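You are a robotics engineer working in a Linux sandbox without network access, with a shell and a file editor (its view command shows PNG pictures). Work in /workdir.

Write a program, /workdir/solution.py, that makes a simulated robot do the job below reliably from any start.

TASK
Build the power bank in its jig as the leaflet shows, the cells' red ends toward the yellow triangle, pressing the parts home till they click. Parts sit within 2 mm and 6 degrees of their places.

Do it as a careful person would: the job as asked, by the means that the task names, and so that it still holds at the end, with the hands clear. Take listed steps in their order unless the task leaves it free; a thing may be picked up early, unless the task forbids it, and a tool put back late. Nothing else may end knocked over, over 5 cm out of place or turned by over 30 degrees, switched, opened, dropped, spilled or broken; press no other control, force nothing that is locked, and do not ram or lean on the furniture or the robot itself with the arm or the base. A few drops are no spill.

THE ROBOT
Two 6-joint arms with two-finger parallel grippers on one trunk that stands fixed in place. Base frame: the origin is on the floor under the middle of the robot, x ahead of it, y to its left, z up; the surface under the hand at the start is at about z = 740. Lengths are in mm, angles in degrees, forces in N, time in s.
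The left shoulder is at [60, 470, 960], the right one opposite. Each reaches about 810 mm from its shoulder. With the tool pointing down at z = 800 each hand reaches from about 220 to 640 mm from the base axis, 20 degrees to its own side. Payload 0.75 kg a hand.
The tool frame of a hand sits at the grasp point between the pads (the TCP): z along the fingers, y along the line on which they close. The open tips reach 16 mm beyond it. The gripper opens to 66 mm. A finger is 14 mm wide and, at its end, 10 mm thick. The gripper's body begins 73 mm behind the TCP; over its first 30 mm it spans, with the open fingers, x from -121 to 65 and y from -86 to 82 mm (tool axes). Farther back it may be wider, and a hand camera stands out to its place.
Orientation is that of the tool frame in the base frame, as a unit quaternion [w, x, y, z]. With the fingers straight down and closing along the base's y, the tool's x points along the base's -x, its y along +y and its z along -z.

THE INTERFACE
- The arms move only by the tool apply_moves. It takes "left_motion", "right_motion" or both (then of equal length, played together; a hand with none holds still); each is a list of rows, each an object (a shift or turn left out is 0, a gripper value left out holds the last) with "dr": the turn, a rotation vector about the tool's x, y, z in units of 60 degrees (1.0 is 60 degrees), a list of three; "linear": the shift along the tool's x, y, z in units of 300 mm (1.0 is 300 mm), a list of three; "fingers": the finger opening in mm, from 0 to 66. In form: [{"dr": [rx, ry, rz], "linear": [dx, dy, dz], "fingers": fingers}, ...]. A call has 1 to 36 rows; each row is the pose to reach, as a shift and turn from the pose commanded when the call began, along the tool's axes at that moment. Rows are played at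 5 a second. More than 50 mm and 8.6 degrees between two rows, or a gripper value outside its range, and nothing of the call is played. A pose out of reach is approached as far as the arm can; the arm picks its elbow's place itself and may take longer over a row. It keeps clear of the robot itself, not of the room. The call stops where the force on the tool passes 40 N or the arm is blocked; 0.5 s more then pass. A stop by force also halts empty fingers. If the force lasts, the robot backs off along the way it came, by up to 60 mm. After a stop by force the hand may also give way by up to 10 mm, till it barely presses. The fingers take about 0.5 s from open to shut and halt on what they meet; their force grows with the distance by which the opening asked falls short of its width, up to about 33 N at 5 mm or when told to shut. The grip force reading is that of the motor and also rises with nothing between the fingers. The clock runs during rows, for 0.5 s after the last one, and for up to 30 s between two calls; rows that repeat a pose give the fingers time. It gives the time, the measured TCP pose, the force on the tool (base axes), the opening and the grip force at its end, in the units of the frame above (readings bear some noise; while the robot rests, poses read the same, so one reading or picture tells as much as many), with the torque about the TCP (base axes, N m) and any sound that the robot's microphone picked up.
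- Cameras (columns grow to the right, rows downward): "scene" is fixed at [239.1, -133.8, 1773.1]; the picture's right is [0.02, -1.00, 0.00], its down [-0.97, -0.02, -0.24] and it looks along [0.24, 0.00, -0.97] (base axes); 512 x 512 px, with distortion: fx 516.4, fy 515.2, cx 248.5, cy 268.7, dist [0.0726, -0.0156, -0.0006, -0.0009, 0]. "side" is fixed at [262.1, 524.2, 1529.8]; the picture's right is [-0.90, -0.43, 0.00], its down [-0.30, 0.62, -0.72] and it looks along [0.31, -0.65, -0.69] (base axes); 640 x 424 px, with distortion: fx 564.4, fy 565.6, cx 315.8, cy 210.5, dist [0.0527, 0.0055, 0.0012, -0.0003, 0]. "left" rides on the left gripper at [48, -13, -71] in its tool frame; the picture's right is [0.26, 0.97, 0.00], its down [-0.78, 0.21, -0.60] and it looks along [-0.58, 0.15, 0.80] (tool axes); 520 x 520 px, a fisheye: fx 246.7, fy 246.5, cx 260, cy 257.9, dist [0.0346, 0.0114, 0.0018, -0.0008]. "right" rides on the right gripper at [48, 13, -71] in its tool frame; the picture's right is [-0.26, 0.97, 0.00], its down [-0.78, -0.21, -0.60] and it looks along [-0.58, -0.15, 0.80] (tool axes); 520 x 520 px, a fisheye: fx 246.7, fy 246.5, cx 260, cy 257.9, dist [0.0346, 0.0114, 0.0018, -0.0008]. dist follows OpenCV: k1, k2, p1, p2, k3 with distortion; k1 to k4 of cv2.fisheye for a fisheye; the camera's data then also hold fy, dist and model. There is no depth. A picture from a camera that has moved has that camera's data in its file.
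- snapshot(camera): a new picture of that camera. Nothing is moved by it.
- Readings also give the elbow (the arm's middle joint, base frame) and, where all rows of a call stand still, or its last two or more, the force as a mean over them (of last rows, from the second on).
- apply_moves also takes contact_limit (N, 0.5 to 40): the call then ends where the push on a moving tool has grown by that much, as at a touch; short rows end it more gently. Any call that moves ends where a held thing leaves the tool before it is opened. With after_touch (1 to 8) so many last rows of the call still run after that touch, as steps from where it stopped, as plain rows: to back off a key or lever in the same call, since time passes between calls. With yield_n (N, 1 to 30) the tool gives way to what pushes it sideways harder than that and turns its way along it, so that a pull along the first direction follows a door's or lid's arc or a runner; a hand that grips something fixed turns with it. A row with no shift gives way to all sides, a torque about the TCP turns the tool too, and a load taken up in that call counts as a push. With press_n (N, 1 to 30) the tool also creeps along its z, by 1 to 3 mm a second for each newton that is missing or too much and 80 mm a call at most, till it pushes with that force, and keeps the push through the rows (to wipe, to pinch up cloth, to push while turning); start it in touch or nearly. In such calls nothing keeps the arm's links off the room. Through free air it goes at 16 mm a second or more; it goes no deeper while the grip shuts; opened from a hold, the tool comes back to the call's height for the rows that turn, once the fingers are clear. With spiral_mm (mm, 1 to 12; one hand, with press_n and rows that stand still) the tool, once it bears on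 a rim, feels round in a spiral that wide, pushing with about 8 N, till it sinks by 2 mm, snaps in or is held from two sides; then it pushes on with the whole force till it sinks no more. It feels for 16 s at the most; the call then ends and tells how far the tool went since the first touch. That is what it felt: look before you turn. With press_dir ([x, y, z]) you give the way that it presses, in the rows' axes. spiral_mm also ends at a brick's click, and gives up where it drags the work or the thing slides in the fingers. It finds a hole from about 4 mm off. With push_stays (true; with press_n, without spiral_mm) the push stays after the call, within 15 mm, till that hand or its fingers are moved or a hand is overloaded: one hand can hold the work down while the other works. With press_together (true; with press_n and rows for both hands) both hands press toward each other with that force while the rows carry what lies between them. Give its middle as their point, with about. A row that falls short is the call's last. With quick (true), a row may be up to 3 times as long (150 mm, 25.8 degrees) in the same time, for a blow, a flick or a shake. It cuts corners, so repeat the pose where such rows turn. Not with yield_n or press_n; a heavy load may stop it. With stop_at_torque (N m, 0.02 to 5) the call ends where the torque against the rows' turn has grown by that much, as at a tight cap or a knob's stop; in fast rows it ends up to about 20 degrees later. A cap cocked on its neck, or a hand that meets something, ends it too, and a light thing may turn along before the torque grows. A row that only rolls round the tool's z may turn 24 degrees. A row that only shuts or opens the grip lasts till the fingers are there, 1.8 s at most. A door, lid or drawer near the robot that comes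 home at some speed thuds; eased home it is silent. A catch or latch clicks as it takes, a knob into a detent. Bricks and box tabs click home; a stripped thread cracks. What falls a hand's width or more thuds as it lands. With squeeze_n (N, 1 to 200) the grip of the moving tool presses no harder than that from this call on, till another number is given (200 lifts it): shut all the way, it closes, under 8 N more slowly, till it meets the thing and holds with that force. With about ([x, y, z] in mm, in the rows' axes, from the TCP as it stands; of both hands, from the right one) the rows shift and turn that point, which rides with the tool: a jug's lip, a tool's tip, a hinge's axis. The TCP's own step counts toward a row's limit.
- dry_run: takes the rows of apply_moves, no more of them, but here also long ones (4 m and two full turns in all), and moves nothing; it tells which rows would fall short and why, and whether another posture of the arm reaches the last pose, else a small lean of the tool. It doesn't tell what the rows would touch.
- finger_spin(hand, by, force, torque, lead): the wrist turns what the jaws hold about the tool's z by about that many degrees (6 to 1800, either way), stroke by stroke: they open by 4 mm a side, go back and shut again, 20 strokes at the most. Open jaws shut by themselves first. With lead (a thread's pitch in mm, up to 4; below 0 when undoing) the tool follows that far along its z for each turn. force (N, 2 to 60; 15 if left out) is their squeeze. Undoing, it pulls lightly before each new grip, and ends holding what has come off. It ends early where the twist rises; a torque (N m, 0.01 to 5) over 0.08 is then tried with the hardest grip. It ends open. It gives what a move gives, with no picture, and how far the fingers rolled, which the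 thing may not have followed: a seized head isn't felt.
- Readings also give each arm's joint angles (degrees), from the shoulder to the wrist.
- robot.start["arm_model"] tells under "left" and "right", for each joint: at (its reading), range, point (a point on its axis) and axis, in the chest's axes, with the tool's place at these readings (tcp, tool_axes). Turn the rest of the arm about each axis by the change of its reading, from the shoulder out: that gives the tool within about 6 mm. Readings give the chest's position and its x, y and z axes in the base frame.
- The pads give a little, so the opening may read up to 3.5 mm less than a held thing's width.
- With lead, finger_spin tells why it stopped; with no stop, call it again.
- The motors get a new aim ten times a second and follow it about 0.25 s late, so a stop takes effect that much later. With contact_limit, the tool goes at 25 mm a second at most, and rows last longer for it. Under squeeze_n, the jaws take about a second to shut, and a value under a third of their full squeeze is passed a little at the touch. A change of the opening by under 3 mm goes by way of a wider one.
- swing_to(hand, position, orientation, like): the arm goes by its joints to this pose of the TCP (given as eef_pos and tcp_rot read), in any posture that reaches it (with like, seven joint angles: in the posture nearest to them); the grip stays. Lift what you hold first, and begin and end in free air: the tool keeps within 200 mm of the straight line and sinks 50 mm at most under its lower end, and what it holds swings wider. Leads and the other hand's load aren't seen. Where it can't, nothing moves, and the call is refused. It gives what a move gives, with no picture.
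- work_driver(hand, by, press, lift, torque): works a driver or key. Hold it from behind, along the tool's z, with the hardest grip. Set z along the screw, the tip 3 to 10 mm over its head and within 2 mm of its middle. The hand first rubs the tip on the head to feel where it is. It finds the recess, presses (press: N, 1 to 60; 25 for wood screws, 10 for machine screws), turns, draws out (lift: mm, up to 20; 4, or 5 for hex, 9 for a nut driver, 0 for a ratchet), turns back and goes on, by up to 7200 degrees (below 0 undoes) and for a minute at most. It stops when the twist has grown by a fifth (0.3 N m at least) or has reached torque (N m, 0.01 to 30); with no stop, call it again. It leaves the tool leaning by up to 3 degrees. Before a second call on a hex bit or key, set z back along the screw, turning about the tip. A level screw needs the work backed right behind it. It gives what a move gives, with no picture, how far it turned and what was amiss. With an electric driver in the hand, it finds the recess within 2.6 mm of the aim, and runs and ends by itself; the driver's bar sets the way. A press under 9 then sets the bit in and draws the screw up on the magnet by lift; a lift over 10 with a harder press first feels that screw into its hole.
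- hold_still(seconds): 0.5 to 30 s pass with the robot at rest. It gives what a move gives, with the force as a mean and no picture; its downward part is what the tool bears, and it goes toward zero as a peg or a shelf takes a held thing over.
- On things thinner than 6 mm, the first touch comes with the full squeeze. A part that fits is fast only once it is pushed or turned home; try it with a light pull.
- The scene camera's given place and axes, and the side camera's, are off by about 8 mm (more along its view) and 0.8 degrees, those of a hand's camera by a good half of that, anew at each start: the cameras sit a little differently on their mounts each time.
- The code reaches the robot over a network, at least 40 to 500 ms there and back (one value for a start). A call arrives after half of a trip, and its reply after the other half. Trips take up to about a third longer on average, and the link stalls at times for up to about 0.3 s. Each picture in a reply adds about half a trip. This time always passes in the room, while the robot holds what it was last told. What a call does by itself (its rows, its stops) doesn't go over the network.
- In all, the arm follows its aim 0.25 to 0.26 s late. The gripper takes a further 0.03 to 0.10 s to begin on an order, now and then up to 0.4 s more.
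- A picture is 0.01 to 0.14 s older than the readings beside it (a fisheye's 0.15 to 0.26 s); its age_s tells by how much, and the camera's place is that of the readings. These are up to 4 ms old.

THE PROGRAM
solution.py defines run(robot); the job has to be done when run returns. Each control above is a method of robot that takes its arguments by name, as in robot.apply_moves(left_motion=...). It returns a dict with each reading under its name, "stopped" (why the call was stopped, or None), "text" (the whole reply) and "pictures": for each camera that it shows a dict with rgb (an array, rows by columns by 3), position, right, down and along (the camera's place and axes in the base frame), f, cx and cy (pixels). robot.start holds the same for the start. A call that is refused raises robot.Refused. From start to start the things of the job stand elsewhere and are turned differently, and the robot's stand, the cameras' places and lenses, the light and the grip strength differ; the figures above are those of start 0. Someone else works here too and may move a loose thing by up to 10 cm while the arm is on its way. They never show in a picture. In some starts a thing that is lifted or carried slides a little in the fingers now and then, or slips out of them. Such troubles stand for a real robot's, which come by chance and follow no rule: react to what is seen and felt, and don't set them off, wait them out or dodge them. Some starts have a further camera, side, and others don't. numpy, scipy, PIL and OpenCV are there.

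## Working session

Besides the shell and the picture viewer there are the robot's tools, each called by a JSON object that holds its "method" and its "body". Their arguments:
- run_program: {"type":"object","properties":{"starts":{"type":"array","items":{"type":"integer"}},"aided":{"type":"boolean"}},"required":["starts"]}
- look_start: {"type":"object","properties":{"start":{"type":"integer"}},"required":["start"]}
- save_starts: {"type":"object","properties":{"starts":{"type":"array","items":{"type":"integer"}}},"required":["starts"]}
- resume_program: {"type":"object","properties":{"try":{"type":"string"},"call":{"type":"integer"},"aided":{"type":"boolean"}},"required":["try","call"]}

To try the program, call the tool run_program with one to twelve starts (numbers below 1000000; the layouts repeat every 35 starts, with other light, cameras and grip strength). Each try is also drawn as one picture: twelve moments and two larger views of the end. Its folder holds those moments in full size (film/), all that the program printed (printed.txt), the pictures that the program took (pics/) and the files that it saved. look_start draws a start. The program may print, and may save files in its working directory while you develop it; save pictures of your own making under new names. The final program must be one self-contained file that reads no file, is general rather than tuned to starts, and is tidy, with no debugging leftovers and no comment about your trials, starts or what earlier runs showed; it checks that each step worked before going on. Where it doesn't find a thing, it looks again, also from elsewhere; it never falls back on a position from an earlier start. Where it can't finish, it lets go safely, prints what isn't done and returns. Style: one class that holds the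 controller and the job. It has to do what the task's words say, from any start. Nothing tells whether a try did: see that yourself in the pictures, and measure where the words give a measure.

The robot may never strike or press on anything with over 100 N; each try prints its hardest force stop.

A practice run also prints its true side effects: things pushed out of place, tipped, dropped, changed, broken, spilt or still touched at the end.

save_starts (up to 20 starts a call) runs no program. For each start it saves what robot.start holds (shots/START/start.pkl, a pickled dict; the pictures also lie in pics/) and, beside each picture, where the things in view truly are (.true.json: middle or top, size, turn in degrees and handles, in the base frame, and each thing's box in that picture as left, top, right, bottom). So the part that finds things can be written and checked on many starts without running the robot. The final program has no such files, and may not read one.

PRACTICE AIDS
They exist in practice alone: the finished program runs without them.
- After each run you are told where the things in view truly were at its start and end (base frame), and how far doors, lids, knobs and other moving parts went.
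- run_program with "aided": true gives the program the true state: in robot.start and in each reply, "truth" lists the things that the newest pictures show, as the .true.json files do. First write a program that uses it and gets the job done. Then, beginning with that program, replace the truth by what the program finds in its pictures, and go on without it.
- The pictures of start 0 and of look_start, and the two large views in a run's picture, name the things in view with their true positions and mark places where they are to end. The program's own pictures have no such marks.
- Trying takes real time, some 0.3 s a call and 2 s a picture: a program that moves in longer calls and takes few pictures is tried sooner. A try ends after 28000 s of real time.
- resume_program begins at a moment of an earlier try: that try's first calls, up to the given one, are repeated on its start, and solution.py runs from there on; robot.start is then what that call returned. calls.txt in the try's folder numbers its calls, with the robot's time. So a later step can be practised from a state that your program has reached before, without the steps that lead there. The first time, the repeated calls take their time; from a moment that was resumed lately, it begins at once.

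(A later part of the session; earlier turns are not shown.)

{"method": "run_program", "body": {"starts": [36,37,40,60,66,41,42,46,48,53,54,61]}}

```text
start 36: the program ran to its end; ended at 1520 s after 534 calls; force stops 0; side effects: none; picture: runs/040_start36/film.png
truly, at the start (base frame, mm): lower shell middle [372.0, -59.0, 760.0], turned -90.0 degrees; upper shell middle [372.0, -139.0, 759.0], turned -90.0 degrees; lithium cell middle [379.0, -214.0, 754.0], turned 33.0 degrees; lithium cell middle [341.0, -350.0, 749.0], turned 77.0 degrees; lithium cell middle [627.0, -342.0, 749.0], turned -125.0 degrees; lithium cell middle [628.0, -85.0, 749.0], turned -52.0 degrees; charge board middle [524.0, -60.0, 755.0], turned -90.0 degrees; charge indicator middle [524.0, -118.0, 758.0], turned -90.0 degrees; power button middle [561.0, -13.0, 747.0], turned 172.0 degrees; indicator window middle [523.0, -208.0, 755.0], turned -90.0 degrees; port panel middle [441.0, -358.0, 749.0], turned -92.0 degrees; torch panel middle [569.0, -293.0, 754.0], turned 7.0 degrees; replacement screen middle [355.0, -433.0, 754.0], turned -90.0 degrees; pressure plate middle [515.0, -433.0, 757.0], turned -90.0 degrees; purple phone middle [355.0, -525.0, 757.0], turned -90.0 degrees; phone board middle [435.0, -525.0, 746.0], turned -90.0 degrees
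truly, at the end (base frame, mm): lower shell middle [415.0, 50.0, 767.0], turned -90.0 degrees; upper shell middle [372.0, -139.0, 759.0], turned -90.0 degrees; lithium cell middle [461.0, 61.0, 771.0], turned -90.0 degrees; lithium cell middle [392.0, 61.0, 771.0], turned -91.0 degrees; lithium cell middle [392.0, 39.0, 771.0], turned -90.0 degrees; lithium cell middle [461.0, 38.0, 771.0], turned -90.0 degrees; charge board middle [346.0, 50.0, 771.0], turned -90.0 degrees; charge indicator middle [346.0, 57.0, 775.0], turned -91.0 degrees; power button middle [611.0, 4.0, 747.0], turned 172.0 degrees; indicator window middle [523.0, -208.0, 755.0], turned -90.0 degrees; port panel middle [441.0, -358.0, 749.0], turned -92.0 degrees; torch panel middle [569.0, -293.0, 754.0], turned 7.0 degrees; bed pad middle [355.0, -617.0, 755.0], turned -90.0 degrees; purple phone middle [355.0, -525.0, 757.0], turned -90.0 degrees; folded blue t-shirt middle [455.0, 646.0, 769.0], turned -89.0 degrees; folded blue t-shirt middle [461.0, 638.0, 749.0], turned -91.0 degrees
Stopped: the button is not built in: the button lies where the hands cannot take it.
Not built in: button, torch panel, port panel, upper shell, window.

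start 37: the program ran to its end; ended at 1760 s after 602 calls; force stops 0; side effects: none; picture: runs/040_start37/film.png
truly, at the start (base frame, mm): lower shell middle [328.0, -57.0, 760.0], turned -90.0 degrees; upper shell middle [328.0, -137.0, 759.0], turned -90.0 degrees; lithium cell middle [274.0, -211.0, 754.0], turned -90.0 degrees; lithium cell middle [274.0, -271.0, 754.0], turned -90.0 degrees; lithium cell middle [679.0, -330.0, 749.0], turned 92.0 degrees; lithium cell middle [487.0, -301.0, 754.0], turned -102.0 degrees; charge board middle [480.0, -57.0, 755.0], turned -90.0 degrees; charge indicator middle [480.0, -115.0, 758.0], turned -90.0 degrees; power button middle [566.0, -185.0, 747.0], turned 37.0 degrees; indicator window middle [480.0, -205.0, 755.0], turned -90.0 degrees; port panel middle [546.0, -244.0, 752.0], turned 175.0 degrees; torch panel middle [342.0, -322.0, 743.0], turned 10.0 degrees; pressure plate middle [465.0, -433.0, 757.0], turned -90.0 degrees; replacement screen middle [305.0, -433.0, 754.0], turned -90.0 degrees; power bank jig middle [365.0, 50.0, 753.0], turned -90.0 degrees; power bank parts board middle [380.0, -165.0, 751.0], turned -90.0 degrees
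truly, at the end (base frame, mm): lower shell middle [365.0, 50.0, 767.0], turned -90.0 degrees; upper shell middle [365.0, 50.0, 777.0], turned -90.0 degrees; lithium cell middle [410.0, 61.0, 771.0], turned -90.0 degrees; lithium cell middle [342.0, 39.0, 771.0], turned -91.0 degrees; lithium cell middle [410.0, 39.0, 771.0], turned -89.0 degrees; lithium cell middle [342.0, 61.0, 771.0], turned -90.0 degrees; charge board middle [295.0, 50.0, 771.0], turned -90.0 degrees; charge indicator middle [295.0, 57.0, 775.0], turned -90.0 degrees; power button middle [296.0, 38.0, 777.0], turned 61.0 degrees; indicator window middle [295.0, 57.0, 784.0], turned -90.0 degrees; port panel middle [280.0, 50.0, 771.0], turned -90.0 degrees; torch panel middle [450.0, 50.0, 771.0], turned -90.0 degrees; bed pad middle [305.0, -617.0, 755.0], turned -90.0 degrees; purple phone middle [305.0, -525.0, 757.0], turned -90.0 degrees; folded blue t-shirt middle [405.0, 646.0, 769.0], turned -89.0 degrees; folded blue t-shirt middle [411.0, 638.0, 749.0], turned -91.0 degrees
The power bank is built.

start 40: the program ran to its end; ended at 1952 s after 755 calls; force stops 0; side effects: none; picture: runs/040_start40/film.png
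truly, at the start (base frame, mm): lower shell middle [535.0, 143.0, 751.0], turned 3.0 degrees; upper shell middle [328.0, 13.0, 759.0], turned -90.0 degrees; lithium cell middle [516.0, -231.0, 749.0], turned 95.0 degrees; lithium cell middle [274.0, -121.0, 754.0], turned -90.0 degrees; lithium cell middle [549.0, -55.0, 752.0], turned -96.0 degrees; lithium cell middle [618.0, -150.0, 749.0], turned 65.0 degrees; charge board middle [480.0, 93.0, 755.0], turned -90.0 degrees; charge indicator middle [480.0, 35.0, 758.0], turned -90.0 degrees; power button middle [573.0, 29.0, 747.0], turned -30.0 degrees; indicator window middle [480.0, -55.0, 755.0], turned -90.0 degrees; port panel middle [375.0, -194.0, 749.0], turned -154.0 degrees; torch panel middle [326.0, -206.0, 749.0], turned 110.0 degrees; power bank parts board middle [380.0, -15.0, 751.0], turned -90.0 degrees; power bank jig middle [365.0, 200.0, 753.0], turned -90.0 degrees; replacement screen middle [305.0, -283.0, 754.0], turned -90.0 degrees; pressure plate middle [465.0, -283.0, 757.0], turned -90.0 degrees
truly, at the end (base frame, mm): lower shell middle [365.0, 200.0, 767.0], turned -90.0 degrees; upper shell middle [365.0, 200.0, 777.0], turned -90.0 degrees; lithium cell middle [410.0, 211.0, 772.0], turned 90.0 degrees; lithium cell middle [342.0, 212.0, 771.0], turned -89.0 degrees; lithium cell middle [342.0, 189.0, 771.0], turned -89.0 degrees; lithium cell middle [410.0, 189.0, 771.0], turned -89.0 degrees; charge board middle [296.0, 200.0, 771.0], turned -91.0 degrees; charge indicator middle [296.0, 207.0, 775.0], turned -90.0 degrees; power button middle [295.0, 188.0, 777.0], turned -76.0 degrees; indicator window middle [296.0, 207.0, 784.0], turned -90.0 degrees; port panel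 middle [280.0, 200.0, 771.0], turned -90.0 degrees; torch panel middle [450.0, 200.0, 771.0], turned -90.0 degrees; clamp bar middle [301.0, -692.0, 758.0], turned -90.0 degrees; bed pad middle [305.0, -467.0, 755.0], turned -90.0 degrees; clamp bar middle [301.0, -748.0, 758.0], turned -90.0 degrees; thumb nut middle [419.0, -692.0, 752.0], turned -90.0 degrees
The power bank is built.

start 60: the program ran to its end; ended at 1519 s after 408 calls; force stops 1, the hardest at 40 N; side effects: none; picture: runs/040_start60/film.png
truly, at the start (base frame, mm): lower shell middle [328.0, 93.0, 760.0], turned -90.0 degrees; upper shell middle [328.0, 13.0, 759.0], turned -90.0 degrees; lithium cell middle [368.0, -84.0, 754.0], turned -98.0 degrees; lithium cell middle [241.0, -202.0, 749.0], turned 110.0 degrees; lithium cell middle [570.0, -203.0, 749.0], turned -108.0 degrees; lithium cell middle [586.0, -80.0, 749.0], turned 166.0 degrees; charge board middle [480.0, 93.0, 755.0], turned -90.0 degrees; charge indicator middle [480.0, 35.0, 758.0], turned -90.0 degrees; power button middle [539.0, -141.0, 744.0], turned -98.0 degrees; indicator window middle [480.0, -55.0, 755.0], turned -90.0 degrees; port panel middle [360.0, -167.0, 746.0], turned -51.0 degrees; torch panel middle [236.0, -119.0, 754.0], turned -103.0 degrees; power bank parts board middle [380.0, -15.0, 751.0], turned -90.0 degrees; replacement screen middle [305.0, -283.0, 754.0], turned -90.0 degrees; pressure plate middle [465.0, -283.0, 757.0], turned -90.0 degrees; purple phone middle [305.0, -375.0, 757.0], turned -90.0 degrees
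truly, at the end (base frame, mm): lower shell middle [365.0, 200.0, 767.0], turned -90.0 degrees; upper shell middle [328.0, 13.0, 759.0], turned -90.0 degrees; lithium cell middle [342.0, 212.0, 771.0], turned 66.0 degrees; lithium cell middle [241.0, -202.0, 749.0], turned 110.0 degrees; lithium cell middle [410.0, 211.0, 775.0], turned -86.0 degrees; lithium cell middle [586.0, -80.0, 749.0], turned 166.0 degrees; charge board middle [480.0, 93.0, 755.0], turned -90.0 degrees; charge indicator middle [480.0, 35.0, 758.0], turned -90.0 degrees; power button middle [539.0, -141.0, 744.0], turned -98.0 degrees; indicator window middle [480.0, -55.0, 755.0], turned -90.0 degrees; port panel middle [360.0, -167.0, 746.0], turned -52.0 degrees; torch panel middle [236.0, -119.0, 754.0], turned -103.0 degrees; clamp bar middle [301.0, -692.0, 758.0], turned -90.0 degrees; bed pad middle [305.0, -467.0, 755.0], turned -90.0 degrees; clamp bar middle [301.0, -748.0, 758.0], turned -90.0 degrees; thumb nut middle [419.0, -692.0, 752.0], turned -90.0 degrees
Stopped: the cell is not built in: the cell lies where the hands cannot take it.
Not built in: cell, cell, cell, charge board, indicator, button, torch panel, port panel, upper shell, window.

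start 66: the program ran to its end; ended at 1952 s after 717 calls; force stops 1, the hardest at 40 N; side effects: none; picture: runs/040_start66/film.png
truly, at the start (base frame, mm): lower shell middle [328.0, -7.0, 760.0], turned -90.0 degrees; upper shell middle [328.0, -87.0, 759.0], turned -90.0 degrees; lithium cell middle [491.0, -296.0, 749.0], turned 23.0 degrees; lithium cell middle [274.0, -221.0, 754.0], turned -90.0 degrees; lithium cell middle [318.0, -301.0, 749.0], turned 85.0 degrees; lithium cell middle [337.0, -279.0, 749.0], turned -92.0 degrees; charge board middle [480.0, -7.0, 755.0], turned -90.0 degrees; charge indicator middle [480.0, -65.0, 758.0], turned -90.0 degrees; power button middle [635.0, -261.0, 747.0], turned -1.0 degrees; indicator window middle [480.0, -155.0, 755.0], turned -90.0 degrees; port panel middle [569.0, -157.0, 749.0], turned 47.0 degrees; torch panel middle [415.0, -284.0, 749.0], turned -16.0 degrees; power bank jig middle [365.0, 100.0, 753.0], turned -90.0 degrees; power bank parts board middle [380.0, -115.0, 751.0], turned -90.0 degrees; replacement screen middle [305.0, -383.0, 754.0], turned -90.0 degrees; pressure plate middle [465.0, -383.0, 757.0], turned -90.0 degrees
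truly, at the end (base frame, mm): lower shell middle [364.0, 100.0, 767.0], turned -90.0 degrees; upper shell middle [364.0, 100.0, 777.0], turned -90.0 degrees; lithium cell middle [410.0, 112.0, 771.0], turned -90.0 degrees; lithium cell middle [341.0, 112.0, 771.0], turned -90.0 degrees; lithium cell middle [410.0, 89.0, 771.0], turned -89.0 degrees; lithium cell middle [341.0, 89.0, 771.0], turned 89.0 degrees; charge board middle [295.0, 100.0, 771.0], turned -90.0 degrees; charge indicator middle [295.0, 107.0, 775.0], turned -90.0 degrees; power button middle [295.0, 88.0, 777.0], turned 117.0 degrees; indicator window middle [295.0, 107.0, 784.0], turned -90.0 degrees; port panel middle [279.0, 100.0, 771.0], turned -90.0 degrees; torch panel middle [449.0, 101.0, 771.0], turned -90.0 degrees; bed pad middle [305.0, -567.0, 755.0], turned -90.0 degrees; folded blue t-shirt middle [405.0, 696.0, 769.0], turned -89.0 degrees; purple phone middle [305.0, -475.0, 757.0], turned -90.0 degrees; end stop middle [430.0, -569.0, 760.0], turned -90.0 degrees
The power bank is built.

start 41: the program ran to its end; ended at 1875 s after 768 calls; force stops 0; side effects: none; picture: runs/040_start41/film.png
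truly, at the start (base frame, mm): lower shell middle [328.0, 93.0, 760.0], turned -90.0 degrees; upper shell middle [328.0, 13.0, 759.0], turned -90.0 degrees; lithium cell middle [303.0, -107.0, 754.0], turned 50.0 degrees; lithium cell middle [325.0, -170.0, 752.0], turned -136.0 degrees; lithium cell middle [474.0, -200.0, 749.0], turned 121.0 degrees; lithium cell middle [629.0, -112.0, 749.0], turned -103.0 degrees; charge board middle [480.0, 93.0, 755.0], turned -90.0 degrees; charge indicator middle [480.0, 35.0, 758.0], turned -90.0 degrees; power button middle [441.0, -78.0, 752.0], turned 34.0 degrees; indicator window middle [480.0, -55.0, 755.0], turned -90.0 degrees; port panel middle [572.0, -38.0, 749.0], turned -38.0 degrees; torch panel middle [546.0, -205.0, 749.0], turned 15.0 degrees; power bank jig middle [365.0, 200.0, 753.0], turned -90.0 degrees; power bank parts board middle [380.0, -15.0, 751.0], turned -90.0 degrees; replacement screen middle [305.0, -283.0, 754.0], turned -90.0 degrees; pressure plate middle [465.0, -283.0, 757.0], turned -90.0 degrees
truly, at the end (base frame, mm): lower shell middle [365.0, 200.0, 767.0], turned -90.0 degrees; upper shell middle [365.0, 200.0, 777.0], turned -90.0 degrees; lithium cell middle [342.0, 212.0, 771.0], turned 90.0 degrees; lithium cell middle [342.0, 189.0, 771.0], turned -90.0 degrees; lithium cell middle [410.0, 211.0, 771.0], turned -89.0 degrees; lithium cell middle [410.0, 189.0, 771.0], turned -89.0 degrees; charge board middle [296.0, 200.0, 771.0], turned -90.0 degrees; charge indicator middle [296.0, 207.0, 775.0], turned -91.0 degrees; power button middle [296.0, 188.0, 777.0], turned -79.0 degrees; indicator window middle [295.0, 209.0, 784.0], turned -90.0 degrees; port panel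 middle [280.0, 200.0, 771.0], turned -90.0 degrees; torch panel middle [450.0, 200.0, 771.0], turned -90.0 degrees; clamp bar middle [301.0, -692.0, 758.0], turned -90.0 degrees; clamp bar middle [301.0, -748.0, 758.0], turned -90.0 degrees; bed pad middle [305.0, -467.0, 755.0], turned -90.0 degrees; thumb nut middle [419.0, -692.0, 752.0], turned -90.0 degrees
The power bank is built.

start 42: the program ran to its end; ended at 1803 s after 693 calls; force stops 0; side effects: none; picture: runs/040_start42/film.png
truly, at the start (base frame, mm): lower shell middle [328.0, -7.0, 760.0], turned -90.0 degrees; upper shell middle [328.0, -87.0, 759.0], turned -90.0 degrees; lithium cell middle [267.0, -294.0, 749.0], turned -55.0 degrees; lithium cell middle [610.0, -208.0, 749.0], turned -74.0 degrees; lithium cell middle [409.0, -289.0, 749.0], turned -168.0 degrees; lithium cell middle [523.0, -35.0, 754.0], turned 3.0 degrees; charge board middle [480.0, -7.0, 755.0], turned -90.0 degrees; charge indicator middle [480.0, -65.0, 758.0], turned -90.0 degrees; power button middle [369.0, -303.0, 747.0], turned 116.0 degrees; indicator window middle [480.0, -155.0, 755.0], turned -90.0 degrees; port panel middle [317.0, -171.0, 754.0], turned 163.0 degrees; torch panel middle [571.0, 13.0, 749.0], turned 153.0 degrees; power bank jig middle [365.0, 100.0, 753.0], turned -90.0 degrees; power bank parts board middle [380.0, -115.0, 751.0], turned -90.0 degrees; replacement screen middle [305.0, -383.0, 754.0], turned -90.0 degrees; pressure plate middle [465.0, -383.0, 757.0], turned -90.0 degrees
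truly, at the end (base frame, mm): lower shell middle [365.0, 100.0, 767.0], turned -90.0 degrees; upper shell middle [365.0, 100.0, 777.0], turned -90.0 degrees; lithium cell middle [410.0, 112.0, 772.0], turned -89.0 degrees; lithium cell middle [342.0, 89.0, 771.0], turned -91.0 degrees; lithium cell middle [410.0, 89.0, 771.0], turned -90.0 degrees; charge board middle [296.0, 100.0, 771.0], turned -90.0 degrees; charge indicator middle [296.0, 107.0, 775.0], turned -90.0 degrees; power button middle [296.0, 88.0, 777.0], turned 78.0 degrees; indicator window middle [296.0, 107.0, 784.0], turned -90.0 degrees; port panel middle [280.0, 100.0, 771.0], turned -90.0 degrees; torch panel middle [450.0, 100.0, 771.0], turned -90.0 degrees; bed pad middle [305.0, -567.0, 755.0], turned -90.0 degrees; end stop middle [430.0, -569.0, 760.0], turned -90.0 degrees; folded blue t-shirt middle [405.0, 696.0, 769.0], turned -89.0 degrees; purple phone middle [305.0, -475.0, 757.0], turned -90.0 degrees; folded blue t-shirt middle [411.0, 688.0, 749.0], turned -91.0 degrees
The power bank is built.

start 46: the program ran to its end; ended at 1814 s after 737 calls; force stops 0; side effects: none; picture: runs/040_start46/film.png
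truly, at the start (base frame, mm): lower shell middle [332.0, 113.0, 758.0], turned 92.0 degrees; upper shell middle [328.0, 13.0, 759.0], turned -90.0 degrees; lithium cell middle [324.0, -118.0, 754.0], turned 34.0 degrees; lithium cell middle [245.0, -194.0, 749.0], turned -94.0 degrees; lithium cell middle [597.0, -87.0, 749.0], turned 163.0 degrees; lithium cell middle [444.0, -186.0, 749.0], turned 103.0 degrees; charge board middle [480.0, 93.0, 755.0], turned -90.0 degrees; charge indicator middle [480.0, 35.0, 758.0], turned -90.0 degrees; power button middle [561.0, -130.0, 747.0], turned 37.0 degrees; indicator window middle [480.0, -55.0, 755.0], turned -90.0 degrees; port panel middle [573.0, 170.0, 749.0], turned -29.0 degrees; torch panel middle [425.0, -74.0, 754.0], turned 93.0 degrees; power bank parts board middle [380.0, -15.0, 751.0], turned -90.0 degrees; replacement screen middle [305.0, -283.0, 754.0], turned -90.0 degrees; pressure plate middle [465.0, -283.0, 757.0], turned -90.0 degrees; purple phone middle [305.0, -375.0, 757.0], turned -90.0 degrees
truly, at the end (base frame, mm): lower shell middle [365.0, 200.0, 767.0], turned -90.0 degrees; upper shell middle [365.0, 200.0, 777.0], turned -90.0 degrees; lithium cell middle [410.0, 211.0, 771.0], turned -89.0 degrees; lithium cell middle [342.0, 211.0, 771.0], turned -90.0 degrees; lithium cell middle [410.0, 189.0, 771.0], turned -89.0 degrees; lithium cell middle [342.0, 189.0, 771.0], turned -89.0 degrees; charge board middle [296.0, 200.0, 771.0], turned -90.0 degrees; charge indicator middle [296.0, 207.0, 775.0], turned -89.0 degrees; power button middle [296.0, 188.0, 777.0], turned 87.0 degrees; indicator window middle [296.0, 207.0, 784.0], turned -90.0 degrees; port panel middle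 [280.0, 200.0, 771.0], turned -90.0 degrees; torch panel middle [450.0, 200.0, 771.0], turned -90.0 degrees; clamp bar middle [301.0, -692.0, 758.0], turned -90.0 degrees; clamp bar middle [301.0, -748.0, 758.0], turned -90.0 degrees; thumb nut middle [419.0, -692.0, 752.0], turned -90.0 degrees; bed pad middle [305.0, -467.0, 755.0], turned -90.0 degrees
The power bank is built.

start 48: the program ran to its end; ended at 2963 s after 1170 calls; force stops 20, the hardest at 40 N; side effects: none; picture: runs/040_start48/film.png
truly, at the start (base frame, mm): lower shell middle [328.0, -57.0, 760.0], turned -90.0 degrees; upper shell middle [328.0, -137.0, 759.0], turned -90.0 degrees; lithium cell middle [340.0, -343.0, 749.0], turned 61.0 degrees; lithium cell middle [598.0, -137.0, 749.0], turned -137.0 degrees; lithium cell middle [417.0, -212.0, 754.0], turned 142.0 degrees; lithium cell middle [501.0, -341.0, 749.0], turned -100.0 degrees; charge board middle [480.0, -57.0, 755.0], turned -90.0 degrees; charge indicator middle [480.0, -115.0, 758.0], turned -90.0 degrees; power button middle [551.0, 25.0, 747.0], turned 156.0 degrees; indicator window middle [480.0, -205.0, 755.0], turned -90.0 degrees; port panel middle [519.0, -100.0, 754.0], turned 93.0 degrees; torch panel middle [695.0, -322.0, 749.0], turned -74.0 degrees; power bank jig middle [365.0, 50.0, 753.0], turned -90.0 degrees; power bank parts board middle [380.0, -165.0, 751.0], turned -90.0 degrees; replacement screen middle [305.0, -433.0, 754.0], turned -90.0 degrees; pressure plate middle [465.0, -433.0, 757.0], turned -90.0 degrees
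truly, at the end (base frame, mm): lower shell middle [364.0, 50.0, 767.0], turned -90.0 degrees; upper shell middle [328.0, -90.0, 755.0], turned -91.0 degrees; lithium cell middle [410.0, 61.0, 771.0], turned -89.0 degrees; lithium cell middle [410.0, 39.0, 771.0], turned 91.0 degrees; lithium cell middle [341.0, 39.0, 772.0], turned -90.0 degrees; lithium cell middle [341.0, 61.0, 771.0], turned -91.0 degrees; charge board middle [295.0, 50.0, 771.0], turned -90.0 degrees; charge indicator middle [295.0, 57.0, 775.0], turned -90.0 degrees; power button middle [295.0, 38.0, 777.0], turned 64.0 degrees; indicator window middle [481.0, -203.0, 755.0], turned -90.0 degrees; port panel middle [279.0, 50.0, 771.0], turned -90.0 degrees; torch panel middle [449.0, 50.0, 771.0], turned -90.0 degrees; bed pad middle [305.0, -617.0, 755.0], turned -90.0 degrees; purple phone middle [305.0, -525.0, 757.0], turned -90.0 degrees; folded blue t-shirt middle [405.0, 646.0, 769.0], turned -89.0 degrees; end stop middle [430.0, -619.0, 760.0], turned -90.0 degrees
Stopped: the upper shell is not built in: the right arm was stopped: stopped in row 7 (right hand): the force on the tool passed its limit at 40 N (the readings are from after the stop); the commanded pose is now the measured one.
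Not built in: upper shell, window.

start 53: the program ran to its end; ended at 1607 s after 619 calls; force stops 0; side effects: none; picture: runs/040_start53/film.png
truly, at the start (base frame, mm): lower shell middle [378.0, -57.0, 760.0], turned -90.0 degrees; upper shell middle [378.0, -137.0, 759.0], turned -90.0 degrees; lithium cell middle [733.0, -205.0, 749.0], turned -19.0 degrees; lithium cell middle [348.0, -342.0, 749.0], turned 52.0 degrees; lithium cell middle [600.0, -288.0, 752.0], turned -86.0 degrees; lithium cell middle [297.0, -255.0, 754.0], turned -29.0 degrees; charge board middle [530.0, -57.0, 755.0], turned -90.0 degrees; charge indicator middle [530.0, -115.0, 758.0], turned -90.0 degrees; power button middle [725.0, -297.0, 747.0], turned -158.0 degrees; indicator window middle [530.0, -205.0, 755.0], turned -90.0 degrees; port panel middle [432.0, -322.0, 752.0], turned 99.0 degrees; torch panel middle [616.0, -353.0, 749.0], turned -164.0 degrees; power bank jig middle [415.0, 50.0, 753.0], turned -90.0 degrees; power bank parts board middle [430.0, -165.0, 751.0], turned -90.0 degrees; replacement screen middle [355.0, -433.0, 754.0], turned -90.0 degrees; pressure plate middle [515.0, -433.0, 757.0], turned -90.0 degrees
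truly, at the end (base frame, mm): lower shell middle [413.0, 50.0, 767.0], turned -90.0 degrees; upper shell middle [413.0, 50.0, 777.0], turned -90.0 degrees; lithium cell middle [459.0, 39.0, 771.0], turned -89.0 degrees; lithium cell middle [459.0, 61.0, 772.0], turned -89.0 degrees; lithium cell middle [390.0, 39.0, 771.0], turned -91.0 degrees; lithium cell middle [390.0, 61.0, 771.0], turned -89.0 degrees; charge board middle [344.0, 50.0, 771.0], turned -90.0 degrees; charge indicator middle [344.0, 57.0, 775.0], turned -90.0 degrees; power button middle [344.0, 38.0, 777.0], turned -70.0 degrees; indicator window middle [344.0, 57.0, 784.0], turned -90.0 degrees; port panel middle [328.0, 50.0, 771.0], turned -89.0 degrees; torch panel middle [498.0, 50.0, 771.0], turned -90.0 degrees; bed pad middle [355.0, -617.0, 755.0], turned -90.0 degrees; purple phone middle [355.0, -525.0, 757.0], turned -90.0 degrees; folded blue t-shirt middle [455.0, 646.0, 769.0], turned -89.0 degrees; phone board middle [435.0, -525.0, 746.0], turned -90.0 degrees
The power bank is built.

start 54: the program ran to its end; ended at 2141 s after 563 calls; force stops 0; side effects: none; picture: runs/040_start54/film.png
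truly, at the start (base frame, mm): lower shell middle [328.0, -7.0, 760.0], turned -90.0 degrees; upper shell middle [328.0, -87.0, 759.0], turned -90.0 degrees; lithium cell middle [719.0, -242.0, 749.0], turned -142.0 degrees; lithium cell middle [329.0, -298.0, 749.0], turned 72.0 degrees; lithium cell middle [344.0, -221.0, 754.0], turned 3.0 degrees; lithium cell middle [629.0, -189.0, 749.0], turned 179.0 degrees; charge board middle [480.0, -7.0, 755.0], turned -90.0 degrees; charge indicator middle [480.0, -65.0, 758.0], turned -90.0 degrees; power button middle [599.0, 67.0, 747.0], turned -59.0 degrees; indicator window middle [480.0, -155.0, 755.0], turned -90.0 degrees; port panel middle [435.0, -189.0, 754.0], turned -169.0 degrees; torch panel middle [401.0, -282.0, 749.0], turned 33.0 degrees; power bank jig middle [365.0, 100.0, 753.0], turned -90.0 degrees; pressure plate middle [465.0, -383.0, 757.0], turned -90.0 degrees; replacement screen middle [305.0, -383.0, 754.0], turned -90.0 degrees; foam pad middle [465.0, -475.0, 755.0], turned -90.0 degrees
truly, at the end (base frame, mm): lower shell middle [365.0, 100.0, 767.0], turned -90.0 degrees; upper shell middle [329.0, -85.0, 759.0], turned -90.0 degrees; lithium cell middle [410.0, 89.0, 771.0], turned 91.0 degrees; lithium cell middle [342.0, 111.0, 771.0], turned -89.0 degrees; lithium cell middle [410.0, 112.0, 771.0], turned -90.0 degrees; lithium cell middle [342.0, 89.0, 771.0], turned -90.0 degrees; charge board middle [296.0, 101.0, 771.0], turned -90.0 degrees; charge indicator middle [296.0, 108.0, 775.0], turned -90.0 degrees; power button middle [295.0, 51.0, 744.0], turned 1.0 degrees; indicator window middle [480.0, -154.0, 755.0], turned -90.0 degrees; port panel middle [435.0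, -188.0, 754.0], turned -169.0 degrees; torch panel middle [401.0, -282.0, 749.0], turned 33.0 degrees; bed pad middle [305.0, -567.0, 755.0], turned -90.0 degrees; purple phone middle [305.0, -475.0, 757.0], turned -90.0 degrees; folded blue t-shirt middle [405.0, 696.0, 769.0], turned -89.0 degrees; end stop middle [430.0, -569.0, 760.0], turned -90.0 degrees
Stopped: the button is not built in: the button lies where the hands cannot take it.
Not built in: button, torch panel, port panel, upper shell, window.

start 61: the program ran to its end; ended at 1904 s after 724 calls; force stops 0; side effects: none; picture: runs/040_start61/film.png
truly, at the start (base frame, mm): lower shell middle [328.0, 93.0, 760.0], turned -90.0 degrees; upper shell middle [328.0, 13.0, 759.0], turned -90.0 degrees; lithium cell middle [605.0, 53.0, 749.0], turned 177.0 degrees; lithium cell middle [346.0, -104.0, 754.0], turned 123.0 degrees; lithium cell middle [670.0, -78.0, 749.0], turned 112.0 degrees; lithium cell middle [606.0, -200.0, 749.0], turned 61.0 degrees; charge board middle [480.0, 93.0, 755.0], turned -90.0 degrees; charge indicator middle [480.0, 35.0, 758.0], turned -90.0 degrees; power button middle [424.0, -37.0, 752.0], turned -19.0 degrees; indicator window middle [480.0, -55.0, 755.0], turned -90.0 degrees; port panel middle [537.0, 2.0, 753.0], turned 13.0 degrees; torch panel middle [516.0, -60.0, 754.0], turned -93.0 degrees; power bank jig middle [365.0, 200.0, 753.0], turned -90.0 degrees; power bank parts board middle [380.0, -15.0, 751.0], turned -90.0 degrees; replacement screen middle [305.0, -283.0, 754.0], turned -90.0 degrees; pressure plate middle [465.0, -283.0, 757.0], turned -90.0 degrees
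truly, at the end (base frame, mm): lower shell middle [364.0, 201.0, 767.0], turned -90.0 degrees; upper shell middle [364.0, 201.0, 777.0], turned -90.0 degrees; lithium cell middle [409.0, 190.0, 771.0], turned -90.0 degrees; lithium cell middle [341.0, 213.0, 771.0], turned -90.0 degrees; lithium cell middle [341.0, 190.0, 771.0], turned -90.0 degrees; lithium cell middle [409.0, 212.0, 771.0], turned -91.0 degrees; charge board middle [295.0, 202.0, 771.0], turned -91.0 degrees; charge indicator middle [295.0, 209.0, 775.0], turned -91.0 degrees; power button middle [294.0, 190.0, 777.0], turned 165.0 degrees; indicator window middle [295.0, 209.0, 784.0], turned -90.0 degrees; port panel middle [279.0, 202.0, 771.0], turned -90.0 degrees; torch panel middle [449.0, 201.0, 771.0], turned -90.0 degrees; clamp bar middle [301.0, -692.0, 758.0], turned -90.0 degrees; bed pad middle [305.0, -467.0, 755.0], turned -90.0 degrees; clamp bar middle [301.0, -748.0, 758.0], turned -90.0 degrees; thumb nut middle [419.0, -692.0, 752.0], turned -90.0 degrees
The power bank is built.
```

```bash
cd /workdir; ./lg 040 36 | grep -E 'obstacles|STEP 7|button' | head -16 | cut -c1-170; echo; ./lg 040 60 | sed -n '/STEP 1 /,$p' | head -75 | cut -c1-150
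```

```text
 6 14 obstacles (391.9 63.3 740.0 h0.7) (403.9 -151.4 740.0 h0.6) [264. -637.]-[574. -373.] [276. -625.]-[562. -385.] [662. -185.]-[843. 229.] [612. -603.]-[789. -502.]
 43 120 obstacles (418.0 55.7 740.0 h0.8) (429.4 -160.9 740.0 h0.5) [289. -651.]-[601. -385.] [301. -639.]-[589. -397.] [691. -195.]-[872. 224.] [641. -619.]-[818. -515.]
 117 381 locate button at [564. -6.] 0.20 m-8 (531.4 -38.4 759.8 h-49.8 up-0.00) #12 2.7s
 128 418 locate button at [614. 14.] 0.91 m48 (615.0 14.8 746.3 h111.2) #13 3.1s
 509 1398 STEP 7 button cpu 213 mem 268
 509 1398 plan button None 1.6s
 509 1398 RECOVER the button lies where the hands cannot take it
 511 1402 plan button None 1.8s
 511 1402 RECOVER the button lies where the hands cannot take it
 516 1412 plan button None 1.6s
 516 1412 RECOVER the button lies where the hands cannot take it
 516 1412 plan button None 1.6s
 516 1412 RECOVER the button lies where the hands cannot take it
 517 1412 plan button None 1.6s
 517 1412 RECOVER the button lies where the hands cannot take it
 517 1412 plan button None 1.6s

 153 523 STEP 1 cell cpu 133 mem 267
 153 523 plan cell right w18 g0.0 take 0.0 lean 0 gap 34 leave 0.0 lean 0 rise 0.0 (array([322., -74., 754.]), 30, 'up1.0') 1.1s
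 158 546 refit cell 0.81 124 [0.21 -0.28 0.42 -0.01 -0.04 0.18] (368.9 -84.1 754.2 h-7.7) #24
 160 548 refit cell 0.74 263 [-0.05 0.1 0.1 0. -0.02 -0.04] (368.9 -84.0 753.9 h-7.7) #25
 164 558 ground 3.00 calls 4
 164 558 refit cell 0.56 264 [-2.16 0.79 -0.07 0.01 0.03 -0.02] (366.7 -83.2 756.8 h-7.7) #26
 166 566 settle 2 [-0.39 0.67 -0.24]
 169 570 held (0.69) 0.69 138 gap 17.2 [-0.74 0.29 0.62 0.01 1.98 0.31] (366.5 -83.4 774.2 h-7.9) #27
 171 575 held (0.68) 0.64 135 gap 17.2 [-0.11 0.12 0.13 0. 0.02 0.17] (322.2 -74.0 767.2 h29.9) #28
 174 583 release (323.1 -72.9 755.0 h30.0) seat (341.1 210.2 770.4 h0.4) gap 17.2 [-0.1 0.1 13.4]
 178 589 refit cell 0.79 132 [0.77 0.41 0.42 0.03 -0.05 0.71] (323.9 -72.5 754.2 h30.7) #29
 178 589 plan cell left w18 g0.0 take 0.4 lean 8 gap 34 leave 2.1 lean 0 rise 5.2 SEAT 0.6s
 183 607 refit cell 0.78 118 [-0.58 -1.02 0.2 0. -0. -0.27] (323.3 -73.1 754.1 h30.4) #30
 185 610 refit cell 0.78 262 [0.04 0.03 0.24 0.02 -0.03 0.05] (323.4 -72.9 754.1 h30.5) #31
 188 618 ground 1.29 calls 3
 188 618 refit cell 0.75 264 [-0.39 -0.23 -0.19 -0.07 0.11 -0.04] (323.0 -73.2 755.0 h30.4) #32
 191 629 settle 3 [-0.25 0.21 0.83]
 194 634 held (0.65) 0.65 132 gap 17.0 [0.11 -0.39 0.34 -0. 0.49 0.36] (322.8 -71.0 767.6 h29.8 up0.99) #33
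 197 643 held (0.66) 0.66 130 gap 17.0 [0.02 -0.08 -0.23 0.01 0.06 -0.08] (339.4 208.9 794.0 h0.7) #34
 199 645 held (0.68) 0.68 128 gap 17.0 [0.17 -0.05 -0.31 0.01 0.46 0.04] (341.5 209.3 785.6 h0.1) #35
 202 657 settle 3 [0.15 -0.22 -0.02]
 203 660 release (341.4 211.2 777.7 h0.3) seat (341.8 210.9 770.6 h0.2) gap 17.0 [-2.1 1.8 8.8]
 207 666 refit cell 0.85 126 [-0.63 -0.62 0.67 -0.05 1.05 0.3] (341.3 210.5 778.2 h0.5) #36
 209 676 settle 1 [-0.28 -0.1 0.66]
 211 680 push left 4.0 [-0.11 0.28 6.42] [-2.2 1.7 8.6]
 212 682 push left 8.0 [-0.12 0.48 6.02] [2.1 -2.2 12.6]
 [213] snap
 213 684 push left 12.0 [0.07 2.37 1.43] [-1.9 4.6 9.]
 214 687 pressed cell 1.4 clicked 
 214 687 DONE cell clicks 1
 214 687 STEP 2 cell cpu 143 mem 267
 214 687 plan cell right w18 g0.0 take 0.0 lean 0 gap 34 leave 0.0 lean 0 rise 0.0 (array([322., -74., 754.]), 60, 'up1.0') 0.7s
 219 706 refit cell 0.92 124 [-0.62 -0.11 0.06 0.01 0.03 -0.03] (570.9 -200.4 748.9 h-17.3) #37
 221 709 refit cell 0.87 269 [0.05 0.15 0.14 0.01 0.02 -0.09] (570.9 -200.3 749.0 h-17.4) #38
 224 717 ground -0.42 calls 3
 224 717 refit cell 0.89 269 [0.12 -0.11 0.16 -0.02 -0.06 -0.] (571.0 -200.4 748.6 h-17.4) #39
 225 721 settle 1 [-0.07 -0.62 0.01]
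 228 726 held (0.78) 0.78 161 gap 17.4 [0.07 0.14 -0.35 0. 0.17 0.2] (569.4 -200.1 766.0 h-17.9) #40
 231 735 held (0.69) 0.69 147 gap 17.4 [0.14 0.09 -0.12 0. 0.13 -0.04] (322.8 -73.6 767.7 h60.0) #41
 233 740 release (322.5 -73.3 754.3 h59.9) seat (409.8 211.2 770.4 h0.2) gap 17.4 [3.6 5.6 9.5]
 237 746 refit cell 0.75 134 [-0.1 0.12 0.53 0.04 -0.02 -0.03] (322.4 -73.2 754.4 h60.0) #42
 237 746 plan cell left w18 g0.0 take 0.4 lean 8 gap 34 leave 2.1 lean 0 rise 5.2 SEAT 0.2s
 243 764 refit cell 0.76 120 [-0.33 -0.02 0.1 -0.02 0.01 0.07] (322.0 -73.1 753.9 h60.0) #43
 245 767 refit cell 0.70 260 [0.27 0.02 0.17 -0.02 0.01 -0.04] (322.3 -73.0 754.0 h60.0) #44
 248 776 ground 1.90 calls 3
 248 776 refit cell 0.65 262 [-0.42 -0.72 -0.09 -0.09 0.05 0.07] (321.8 -73.7 755.6 h60.1) #45
 250 784 settle 2 [-0.22 -0.05 0.95]
 253 788 held (0.68) 0.64 129 gap 17.1 [0.4 -0.46 0.6 0.01 1.31 0.27] (321.3 -72.8 769.1 h59.8 up0.99) #46
 256 798 held (0.65) 0.63 123 gap 17.1 [-0.21 -0.13 0.11 0.01 -0.49 0.03] (408.8 211.9 792.4 h0.4) #47
 258 802 held (0.72) 0.60 131 gap 17.1 [1.71 -0.39 -3.18 0.22 3.94 -0.41] (409.1 210.7 791.3 h0.7) #48
 261 814 settle 3 [0.61 -0.21 -0.26]
 262 817 release (411.3 210.8 779.5 h0.1) seat (409.9 212.1 770.4 h0.2) gap 17.1 [1.2 -1.4 7.9]
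 266 824 refit cell 0.82 135 [0.64 -1.18 3.68 -0.02 -1.06 -0.5] (410.8 210.8 781.3 h-0.2) #49
 268 833 settle 1 [0.15 -0.73 0.02]
 [271] stopped in row 8 (left hand): the force on the tool passed its limit at 40 N (the readings are from after the stop) 
 271 843 RECOVER the left arm was stopped: stopped in row 8 (left hand): the force on the tool passed its limit at 40 N (the readings are from after t
 278 859 locate cell at [411. 211.] 0.55 m61 (398.0 212.3 771.4 h179.5) #50 2.6s
 278 859 plan cell None 5.3s
 278 859 roll_free False
 278 859 RECOVER the cell lies where the hands cannot take it
 283 879 overview scene
 289 899 locate cell at [586. -77.] 0.91 m183 (586.3 -76.7 748.8 h-103.5) #51 1.9s
 295 918 locate cell at [243. -200.] 0.85 m156 (243.1 -200.7 748.9 h-159.9) #52 1.8s
 300 935 locate port panel at [361. -165.] 0.80 m138 (361.6 -165.4 745.4 h-90.3 up-0.10) #53 6.5s
 308 969 locate charge board at [479. 95.] 0.51 m104 (479.0 94.8 755.3 h0.3) #54 3.3s
 316 1000 locate torch panel at [237. -118.] 0.74 m110 (237.4 -117.9 754.2 h-12.2) #55 6.4s
 321 1022 locate indicator at [479. 37.] 0.91 m228 (478.8 37.5 757.8 h0.4) #56 5.6s
 326 1042 locate window at [480. -53.] 0.82 m81 (479.7 -53.3 754.0 h0.3) #57 3.3s
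 331 1062 locate button at [540. -139.] 0.83 m53 (539.1 -139.0 744.1 h-4.1 up0.00) #58 3.4s
 331 1062 plan cell None 4.4s
 331 1062 roll_free False
 331 1062 RECOVER the cell lies where the hands cannot take it
 333 1074 plan cell None 5.2s
 333 1074 roll_free False
 333 1074 RECOVER the cell lies where the hands cannot take it
```

```bash
cd /workdir; ./lg 040 54 | sed -n '/STEP 7 /,$p' | head -60 | cut -c1-150; echo; ./lg 040 48 | sed -n '/STEP 10 /,$p' | head -64 | cut -c1-150
```

```text
 448 1338 STEP 7 button cpu 197 mem 267
 448 1338 plan button left w9 g0.0 take 7.1 lean 32 gap 25 leave 7.1 lean 32 rise 0.0 (array([300., -40., 752.]), 0, 'up1.0') 1.9s
 452 1352 refit button 0.90 44 [-0.73 -0.35 -0.08 -0.01 -0.01 0.13] (600.4 69.4 747.4 h9.9) #83
 454 1354 refit button 0.83 91 [0.09 0.33 -0.08 -0. -0.01 0.] (600.5 69.7 747.4 h9.9) #84
 457 1364 ground -0.50 calls 3
 457 1364 refit button 0.84 91 [0.53 -0.12 -0.01 -0. -0.01 -0.] (601.0 69.6 747.0 h9.9) #85
 462 1382 settle 5 [1.03 0.02 1.3]
 465 1387 held (0.68) 0.68 40 gap 7.8 [-0.55 0.07 -0.1 -0. -0.38 0.02] (597.3 72.6 759.2 h-20.4) #86
 469 1400 held (0.74) 0.53 37 gap 7.8 [-1.79 -0.01 3.04 -0.41 2.62 1.2] SLID (301.4 -40.8 766.2 h-90.6) #87
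 469 1400 plan button left w9 g0.0 take - leave 8.2 lean 34 rise 0.0 (array([300., -40., 752.]), 0, 'up1.0') 3.5s
 471 1407 held (0.67) 0.65 34 gap 7.8 [-0.11 0.02 -0.1 -0.02 -0.08 0.02] (299.3 -41.6 764.5 h-90.1) #88
 473 1413 release (300.0 -40.2 751.2 h-90.2) seat (297.4 89.4 776.2 h0.2) gap 7.8 [-0.3 0. 5.3]
 477 1418 refit button 0.72 47 [-0.67 3.17 -0.18 -0.01 -0. 0.03] (299.3 -37.1 752.3 h0.0) #89
 477 1418 plan button left w9 g0.0 take 0.0 lean 0 gap 25 leave 0.5 lean 0 rise 1.4 SEAT 0.4s
 479 1424 refit button 0.87 39 [-0.1 0.03 -0.01 -0.01 0. -0.02] (299.2 -37.0 752.5 h0.0) #90
 481 1427 refit button 0.82 80 [0.2 -0.04 -0.05 -0.02 0. 0.01] (299.4 -37.1 752.4 h0.0) #91
 484 1436 ground 0.00 calls 3
 488 1450 settle 4 [0.14 -1.02 0.37]
 491 1454 held (0.42) 0.28 31 gap 8.2 [1.02 -0.2 1.47 0.94 -3. 0.] (299.2 -35.4 768.5 h-119.9) #92
 494 1464 held (0.66) 0.62 25 gap 8.2 [0.13 0.04 0.02 0.02 -0.02 0.01] SLID (297.7 90.5 792.6 h60.1) #93
 494 1464 plan button left w9 g0.0 take - leave 0.2 lean 3 rise 0.0 SEAT 0.2s
 496 1467 held (0.61) 0.59 24 gap 8.2 [-0.04 -0.01 -0. 0.04 0.12 0.] (297.9 90.1 794.6 h60.0) #94
 498 1470 held (0.53) 0.53 24 gap 8.2 [-0.02 0.04 -0.03 -0. -0.18 0.01] (299.1 88.5 788.2 h60.4) #95
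 501 1482 settle 3 [-0.35 -0.38 -0.43]
 502 1485 release (297.4 87.4 778.8 h60.4) seat (297.8 88.6 776.7 h0.3) gap 8.1 [-0.8 2.9 7.4]
 506 1491 refit button 0.26 34 [0.32 -0.85 -0.7 0.05 -0.01 -0.] (297.6 89.3 778.6 h0.3) #96
 506 1491 RECOVER the button is not where it was
 513 1508 locate button at [298. 89.] 0.33 m5 (295.0 86.6 780.7 h0.5) #97 2.9s
 516 1520 overview scene
 523 1544 locate button at [298. 52.] 0.86 m44 (298.4 50.0 743.8 h-105.9 up0.00) #98 2.9s
 523 1544 plan button None 18.6s
 523 1544 turning 8.30194342694315 16.53828051488208
 527 1579 refit button 0.73 40 [0.16 -0.27 -0.03 0. -0. -0.24] (298.6 49.8 744.5 h-109.3 up0.00) #99
 529 1582 refit button 0.72 85 [0.12 0.02 -0.07 -0.01 0. 0.6] (298.8 49.8 744.5 h-103.4 up0.00) #100
 529 1582 ground 0.00 calls 0
 533 1597 settle 4 [0.02 0.19 0.65]
 542 1619 locate button at [299. 50.] 0.83 m39 (297.2 52.4 743.4 h-94.8 up0.00) #101 3.1s
 542 1619 plan button None 19.3s
 542 1619 RECOVER the button lies where the hands cannot take it
 547 1653 overview scene
 547 1653 plan button None 19.9s
 547 1653 RECOVER the button lies where the hands cannot take it
 547 1653 plan button None 17.8s
 547 1653 RECOVER the button lies where the hands cannot take it
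 548 1653 overview scene
 548 1653 plan button None 16.7s
 548 1653 RECOVER the button lies where the hands cannot take it
 548 1653 plan button None 15.7s
 548 1653 RECOVER the button lies where the hands cannot take it
 549 1653 overview scene
 549 1653 plan button None 17.0s
 549 1653 RECOVER the button lies where the hands cannot take it
 549 1653 plan button None 16.4s
 549 1653 RECOVER the button lies where the hands cannot take it
 550 1653 overview scene
 550 1653 plan button None 16.1s
 550 1653 RECOVER the button lies where the hands cannot take it
 550 1653 plan button None 15.8s
 550 1653 RECOVER the button lies where the hands cannot take it
 551 1653 overview scene

 514 1349 STEP 10 upper shell cpu 217 mem 263
 514 1349 plan upper shell right w47.8 g3.3 take 0.4 lean 8 gap 63.8 leave 0.8 lean 8 rise 0.0 SEAT 0.2s
 516 1352 refit upper shell 0.98 354 [0.49 -0.73 0.4 -0.04 -0.12 -0.11] (326.1 -140.1 759.5 h-0.7) #98
 518 1354 refit upper shell 0.87 767 [-0.39 0.43 0.64 0.07 -0.06 0.06] (325.6 -139.7 759.5 h-0.7) #99
 521 1365 settle 3 [-0.86 -0.02 -0.55]
 524 1369 held (0.94) 0.94 458 gap 47.3 [-0.42 0.15 -0.44 0.54 -0.38 -0.12] (325.9 -140.9 781.9 h-0.8) #100
 [525] stopped in row 12 (right hand): the held thing left the tool 
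 525 1372 RECOVER the right arm was stopped: stopped in row 12 (right hand): the held thing left the tool
 533 1386 locate upper shell at [341. -54.] 0.14 m-133 (325.5 -82.2 755.5 h-11.7) #101 2.9s
 536 1397 overview scene
 542 1415 locate upper shell at [328. -97.] 0.88 m482 (324.6 -95.7 754.9 h-1.7 up0.99) #102 3.9s
 542 1415 plan upper shell right w47.8 g10.0 take 1.2 lean 8 gap 56.8 leave 0.1 lean 0 rise 0.0 (array([325., -140., 758.]), -1, 'up1.0') 0.5s
 544 1422 refit upper shell 0.94 280 [-0.51 -0.42 0.57 2.12 -0.51 -0.16] (324.2 -96.1 755.4 h-1.8 up0.99) #103
 546 1424 refit upper shell 0.93 572 [0.01 0.04 0.03 0.25 0.12 0.02] (324.2 -96.0 755.5 h-1.8 up0.98) #104
 [549] stopped in row 11 (right hand): the force on the tool passed its limit at 40 N (the readings are from after the stop) 
 549 1434 RECOVER the right arm was stopped: stopped in row 11 (right hand): the force on the tool passed its limit at 40 N (the readings are from aft
 554 1444 overview scene
 554 1444 plan upper shell right w49 g9.0 take 0.4 lean 1 gap 65 leave 1.4 lean 11 rise 0.0 (array([325., -140., 758.]), 179, 'up1.0') 0.5s
 557 1453 refit upper shell 0.90 539 [0.53 0.44 -0.64 -2.39 0.03 0.14] (324.7 -95.6 754.8 h-1.6 up0.99) #105
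 559 1455 refit upper shell 0.86 1123 [0. -0.05 -0.07 0.83 -0.09 0.03] (324.7 -95.6 754.7 h-1.6 up0.99) #106
 566 1476 settle 7 [1.46 2.84 7.14]
 566 1476 RECOVER the fingers do not get around the upper shell
 573 1488 locate upper shell at [325. -96.] 0.89 m505 (324.9 -95.8 755.0 h-1.7 up0.99) #107 4.1s
 573 1488 plan upper shell right w47.8 g10.0 take 4.1 lean 8 gap 56.8 leave 0.5 lean 0 rise 0.0 (array([325., -140., 758.]), 179, 'up1.0') 0.5s
 576 1502 refit upper shell 0.93 328 [0.05 -0.22 0.24 0.85 -0.02 -0.04] (325.0 -96.0 755.2 h-1.7 up0.99) #108
 578 1504 refit upper shell 0.93 929 [-0.1 0.17 -0.18 0.63 -0.06 -0.01] (324.9 -95.8 755.0 h-1.8 up0.99) #109
 [582] stopped in row 8 (right hand): the force on the tool passed its limit at 40 N (the readings are from after the stop) 
 582 1516 RECOVER the right arm was stopped: stopped in row 8 (right hand): the force on the tool passed its limit at 40 N (the readings are from afte
 587 1526 overview scene
 587 1526 plan upper shell right w47.8 g10.0 take 9.6 lean 9 gap 51.8 leave 0.6 lean 0 rise 0.0 (array([326., -140., 758.]), -1, 'up1.0') 0.6s
 590 1535 refit upper shell 0.93 288 [-0.5 -0.14 0.29 1.29 -0.17 -0.08] (324.4 -95.9 755.3 h-1.8 up0.98) #110
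 592 1537 refit upper shell 0.93 570 [-0.01 0.01 0.05 0. -0.03 0.05] (324.4 -95.9 755.4 h-1.8 up0.98) #111
 599 1558 settle 7 [1.71 2.69 9.13]
 599 1558 RECOVER the fingers do not get around the upper shell
 606 1571 locate upper shell at [324. -96.] 0.89 m507 (325.0 -95.5 754.6 h-1.7 up0.99) #112 3.8s
 606 1571 plan upper shell right w47.8 g15.8 take 1.5 lean 7 gap 56.8 leave 0.4 lean 0 rise 0.0 (array([326., -140., 758.]), -1, 'up1.0') 0.6s
 609 1585 refit upper shell 0.92 299 [-0.02 -0.67 0.59 2.21 -0.15 -0.06] (325.0 -96.2 755.2 h-1.7 up0.99) #113
 611 1587 refit upper shell 0.92 619 [0.12 0.09 -0.05 0.55 -0.11 -0.02] (325.1 -96.1 755.2 h-1.8 up0.99) #114
 [615] stopped in row 10 (right hand): the force on the tool passed its limit at 40 N (the readings are from after the stop) 
 615 1600 RECOVER the right arm was stopped: stopped in row 10 (right hand): the force on the tool passed its limit at 40 N (the readings are from aft
 620 1610 overview scene
 620 1610 plan upper shell right w49 g11.5 take 6.6 lean 1 gap 58 leave 1.7 lean 11 rise 0.0 (array([326., -140., 758.]), -1, 'up1.0') 0.6s
 623 1619 refit upper shell 0.91 256 [0.26 0.32 0.48 -0.08 -0.11 0.06] (325.4 -95.8 755.7 h-1.7 up0.99) #115
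 625 1621 refit upper shell 0.87 515 [0.04 0.19 0.19 0.51 0.11 -0.03] (325.5 -95.6 755.9 h-1.7 up0.98) #116
 632 1642 settle 7 [2.51 2.34 6.98]
 632 1642 RECOVER the fingers do not get around the upper shell
 639 1655 locate upper shell at [325. -96.] 0.85 m458 (324.8 -95.6 754.3 h-1.6 up0.99) #117 4.5s
 639 1655 plan upper shell right w47.8 g15.8 take 3.5 lean 7 gap 51.8 leave 0.5 lean 0 rise 0.0 (array([326., -140., 758.]), -1, 'up1.0') 0.8s
 641 1664 refit upper shell 0.94 150 [-0.18 -0.12 0.49 1.27 -0.19 -0.13] (324.7 -95.7 754.8 h-1.7 up0.99) #118
 643 1666 refit upper shell 0.96 453 [0.02 0.03 0.2 0.52 0.17 0.04] (324.7 -95.7 755.0 h-1.7 up0.99) #119
 [647] stopped in row 11 (right hand): the force on the tool passed its limit at 40 N (the readings are from after the stop) 
 647 1679 RECOVER the right arm was stopped: stopped in row 11 (right hand): the force on the tool passed its limit at 40 N (the readings are from aft
 652 1688 overview scene
 652 1688 plan upper shell right w47.8 g10.0 take 13.5 lean 9 gap 51.8 leave 1.3 lean 0 rise 0.0 (array([326., -140., 758.]), 179, 'up1.0') 0.6s
 655 1696 refit upper shell 0.94 332 [0.27 -0.2 0.05 -0.25 0.06 -0.03] (325.0 -95.9 755.1 h-1.7 up0.99) #120
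 657 1698 refit upper shell 0.86 702 [0.15 0.41 -0.17 0.63 -0.18 -0.01] (325.1 -95.4 754.9 h-1.7 up0.99) #121
 664 1720 settle 7 [1.62 2.78 8.79]
 664 1720 RECOVER the fingers do not get around the upper shell
 671 1732 locate upper shell at [325. -95.] 0.88 m503 (325.0 -95.3 754.5 h-1.7 up0.99) #122 3.8s
 671 1732 plan upper shell right w47.8 g10.0 take 10.0 lean 7 gap 56.8 leave 1.4 lean 0 rise 0.0 (array([326., -140., 758.]), -1, 'up1.0') 0.6s
 673 1739 refit upper shell 0.92 284 [-0.54 -0.51 0.66 2.73 -0.33 -0.04] (324.5 -95.8 755.2 h-1.7 up0.99) #123
 675 1741 refit upper shell 0.92 577 [-0.01 0.04 0.12 0.38 -0.04 0.02] (324.5 -95.7 755.3 h-1.7 up0.98) #124
 [679] stopped in row 10 (right hand): the force on the tool passed its limit at 40 N (the readings are from after the stop) 
 679 1754 RECOVER the right arm was stopped: stopped in row 10 (right hand): the force on the tool passed its limit at 40 N (the readings are from aft
```

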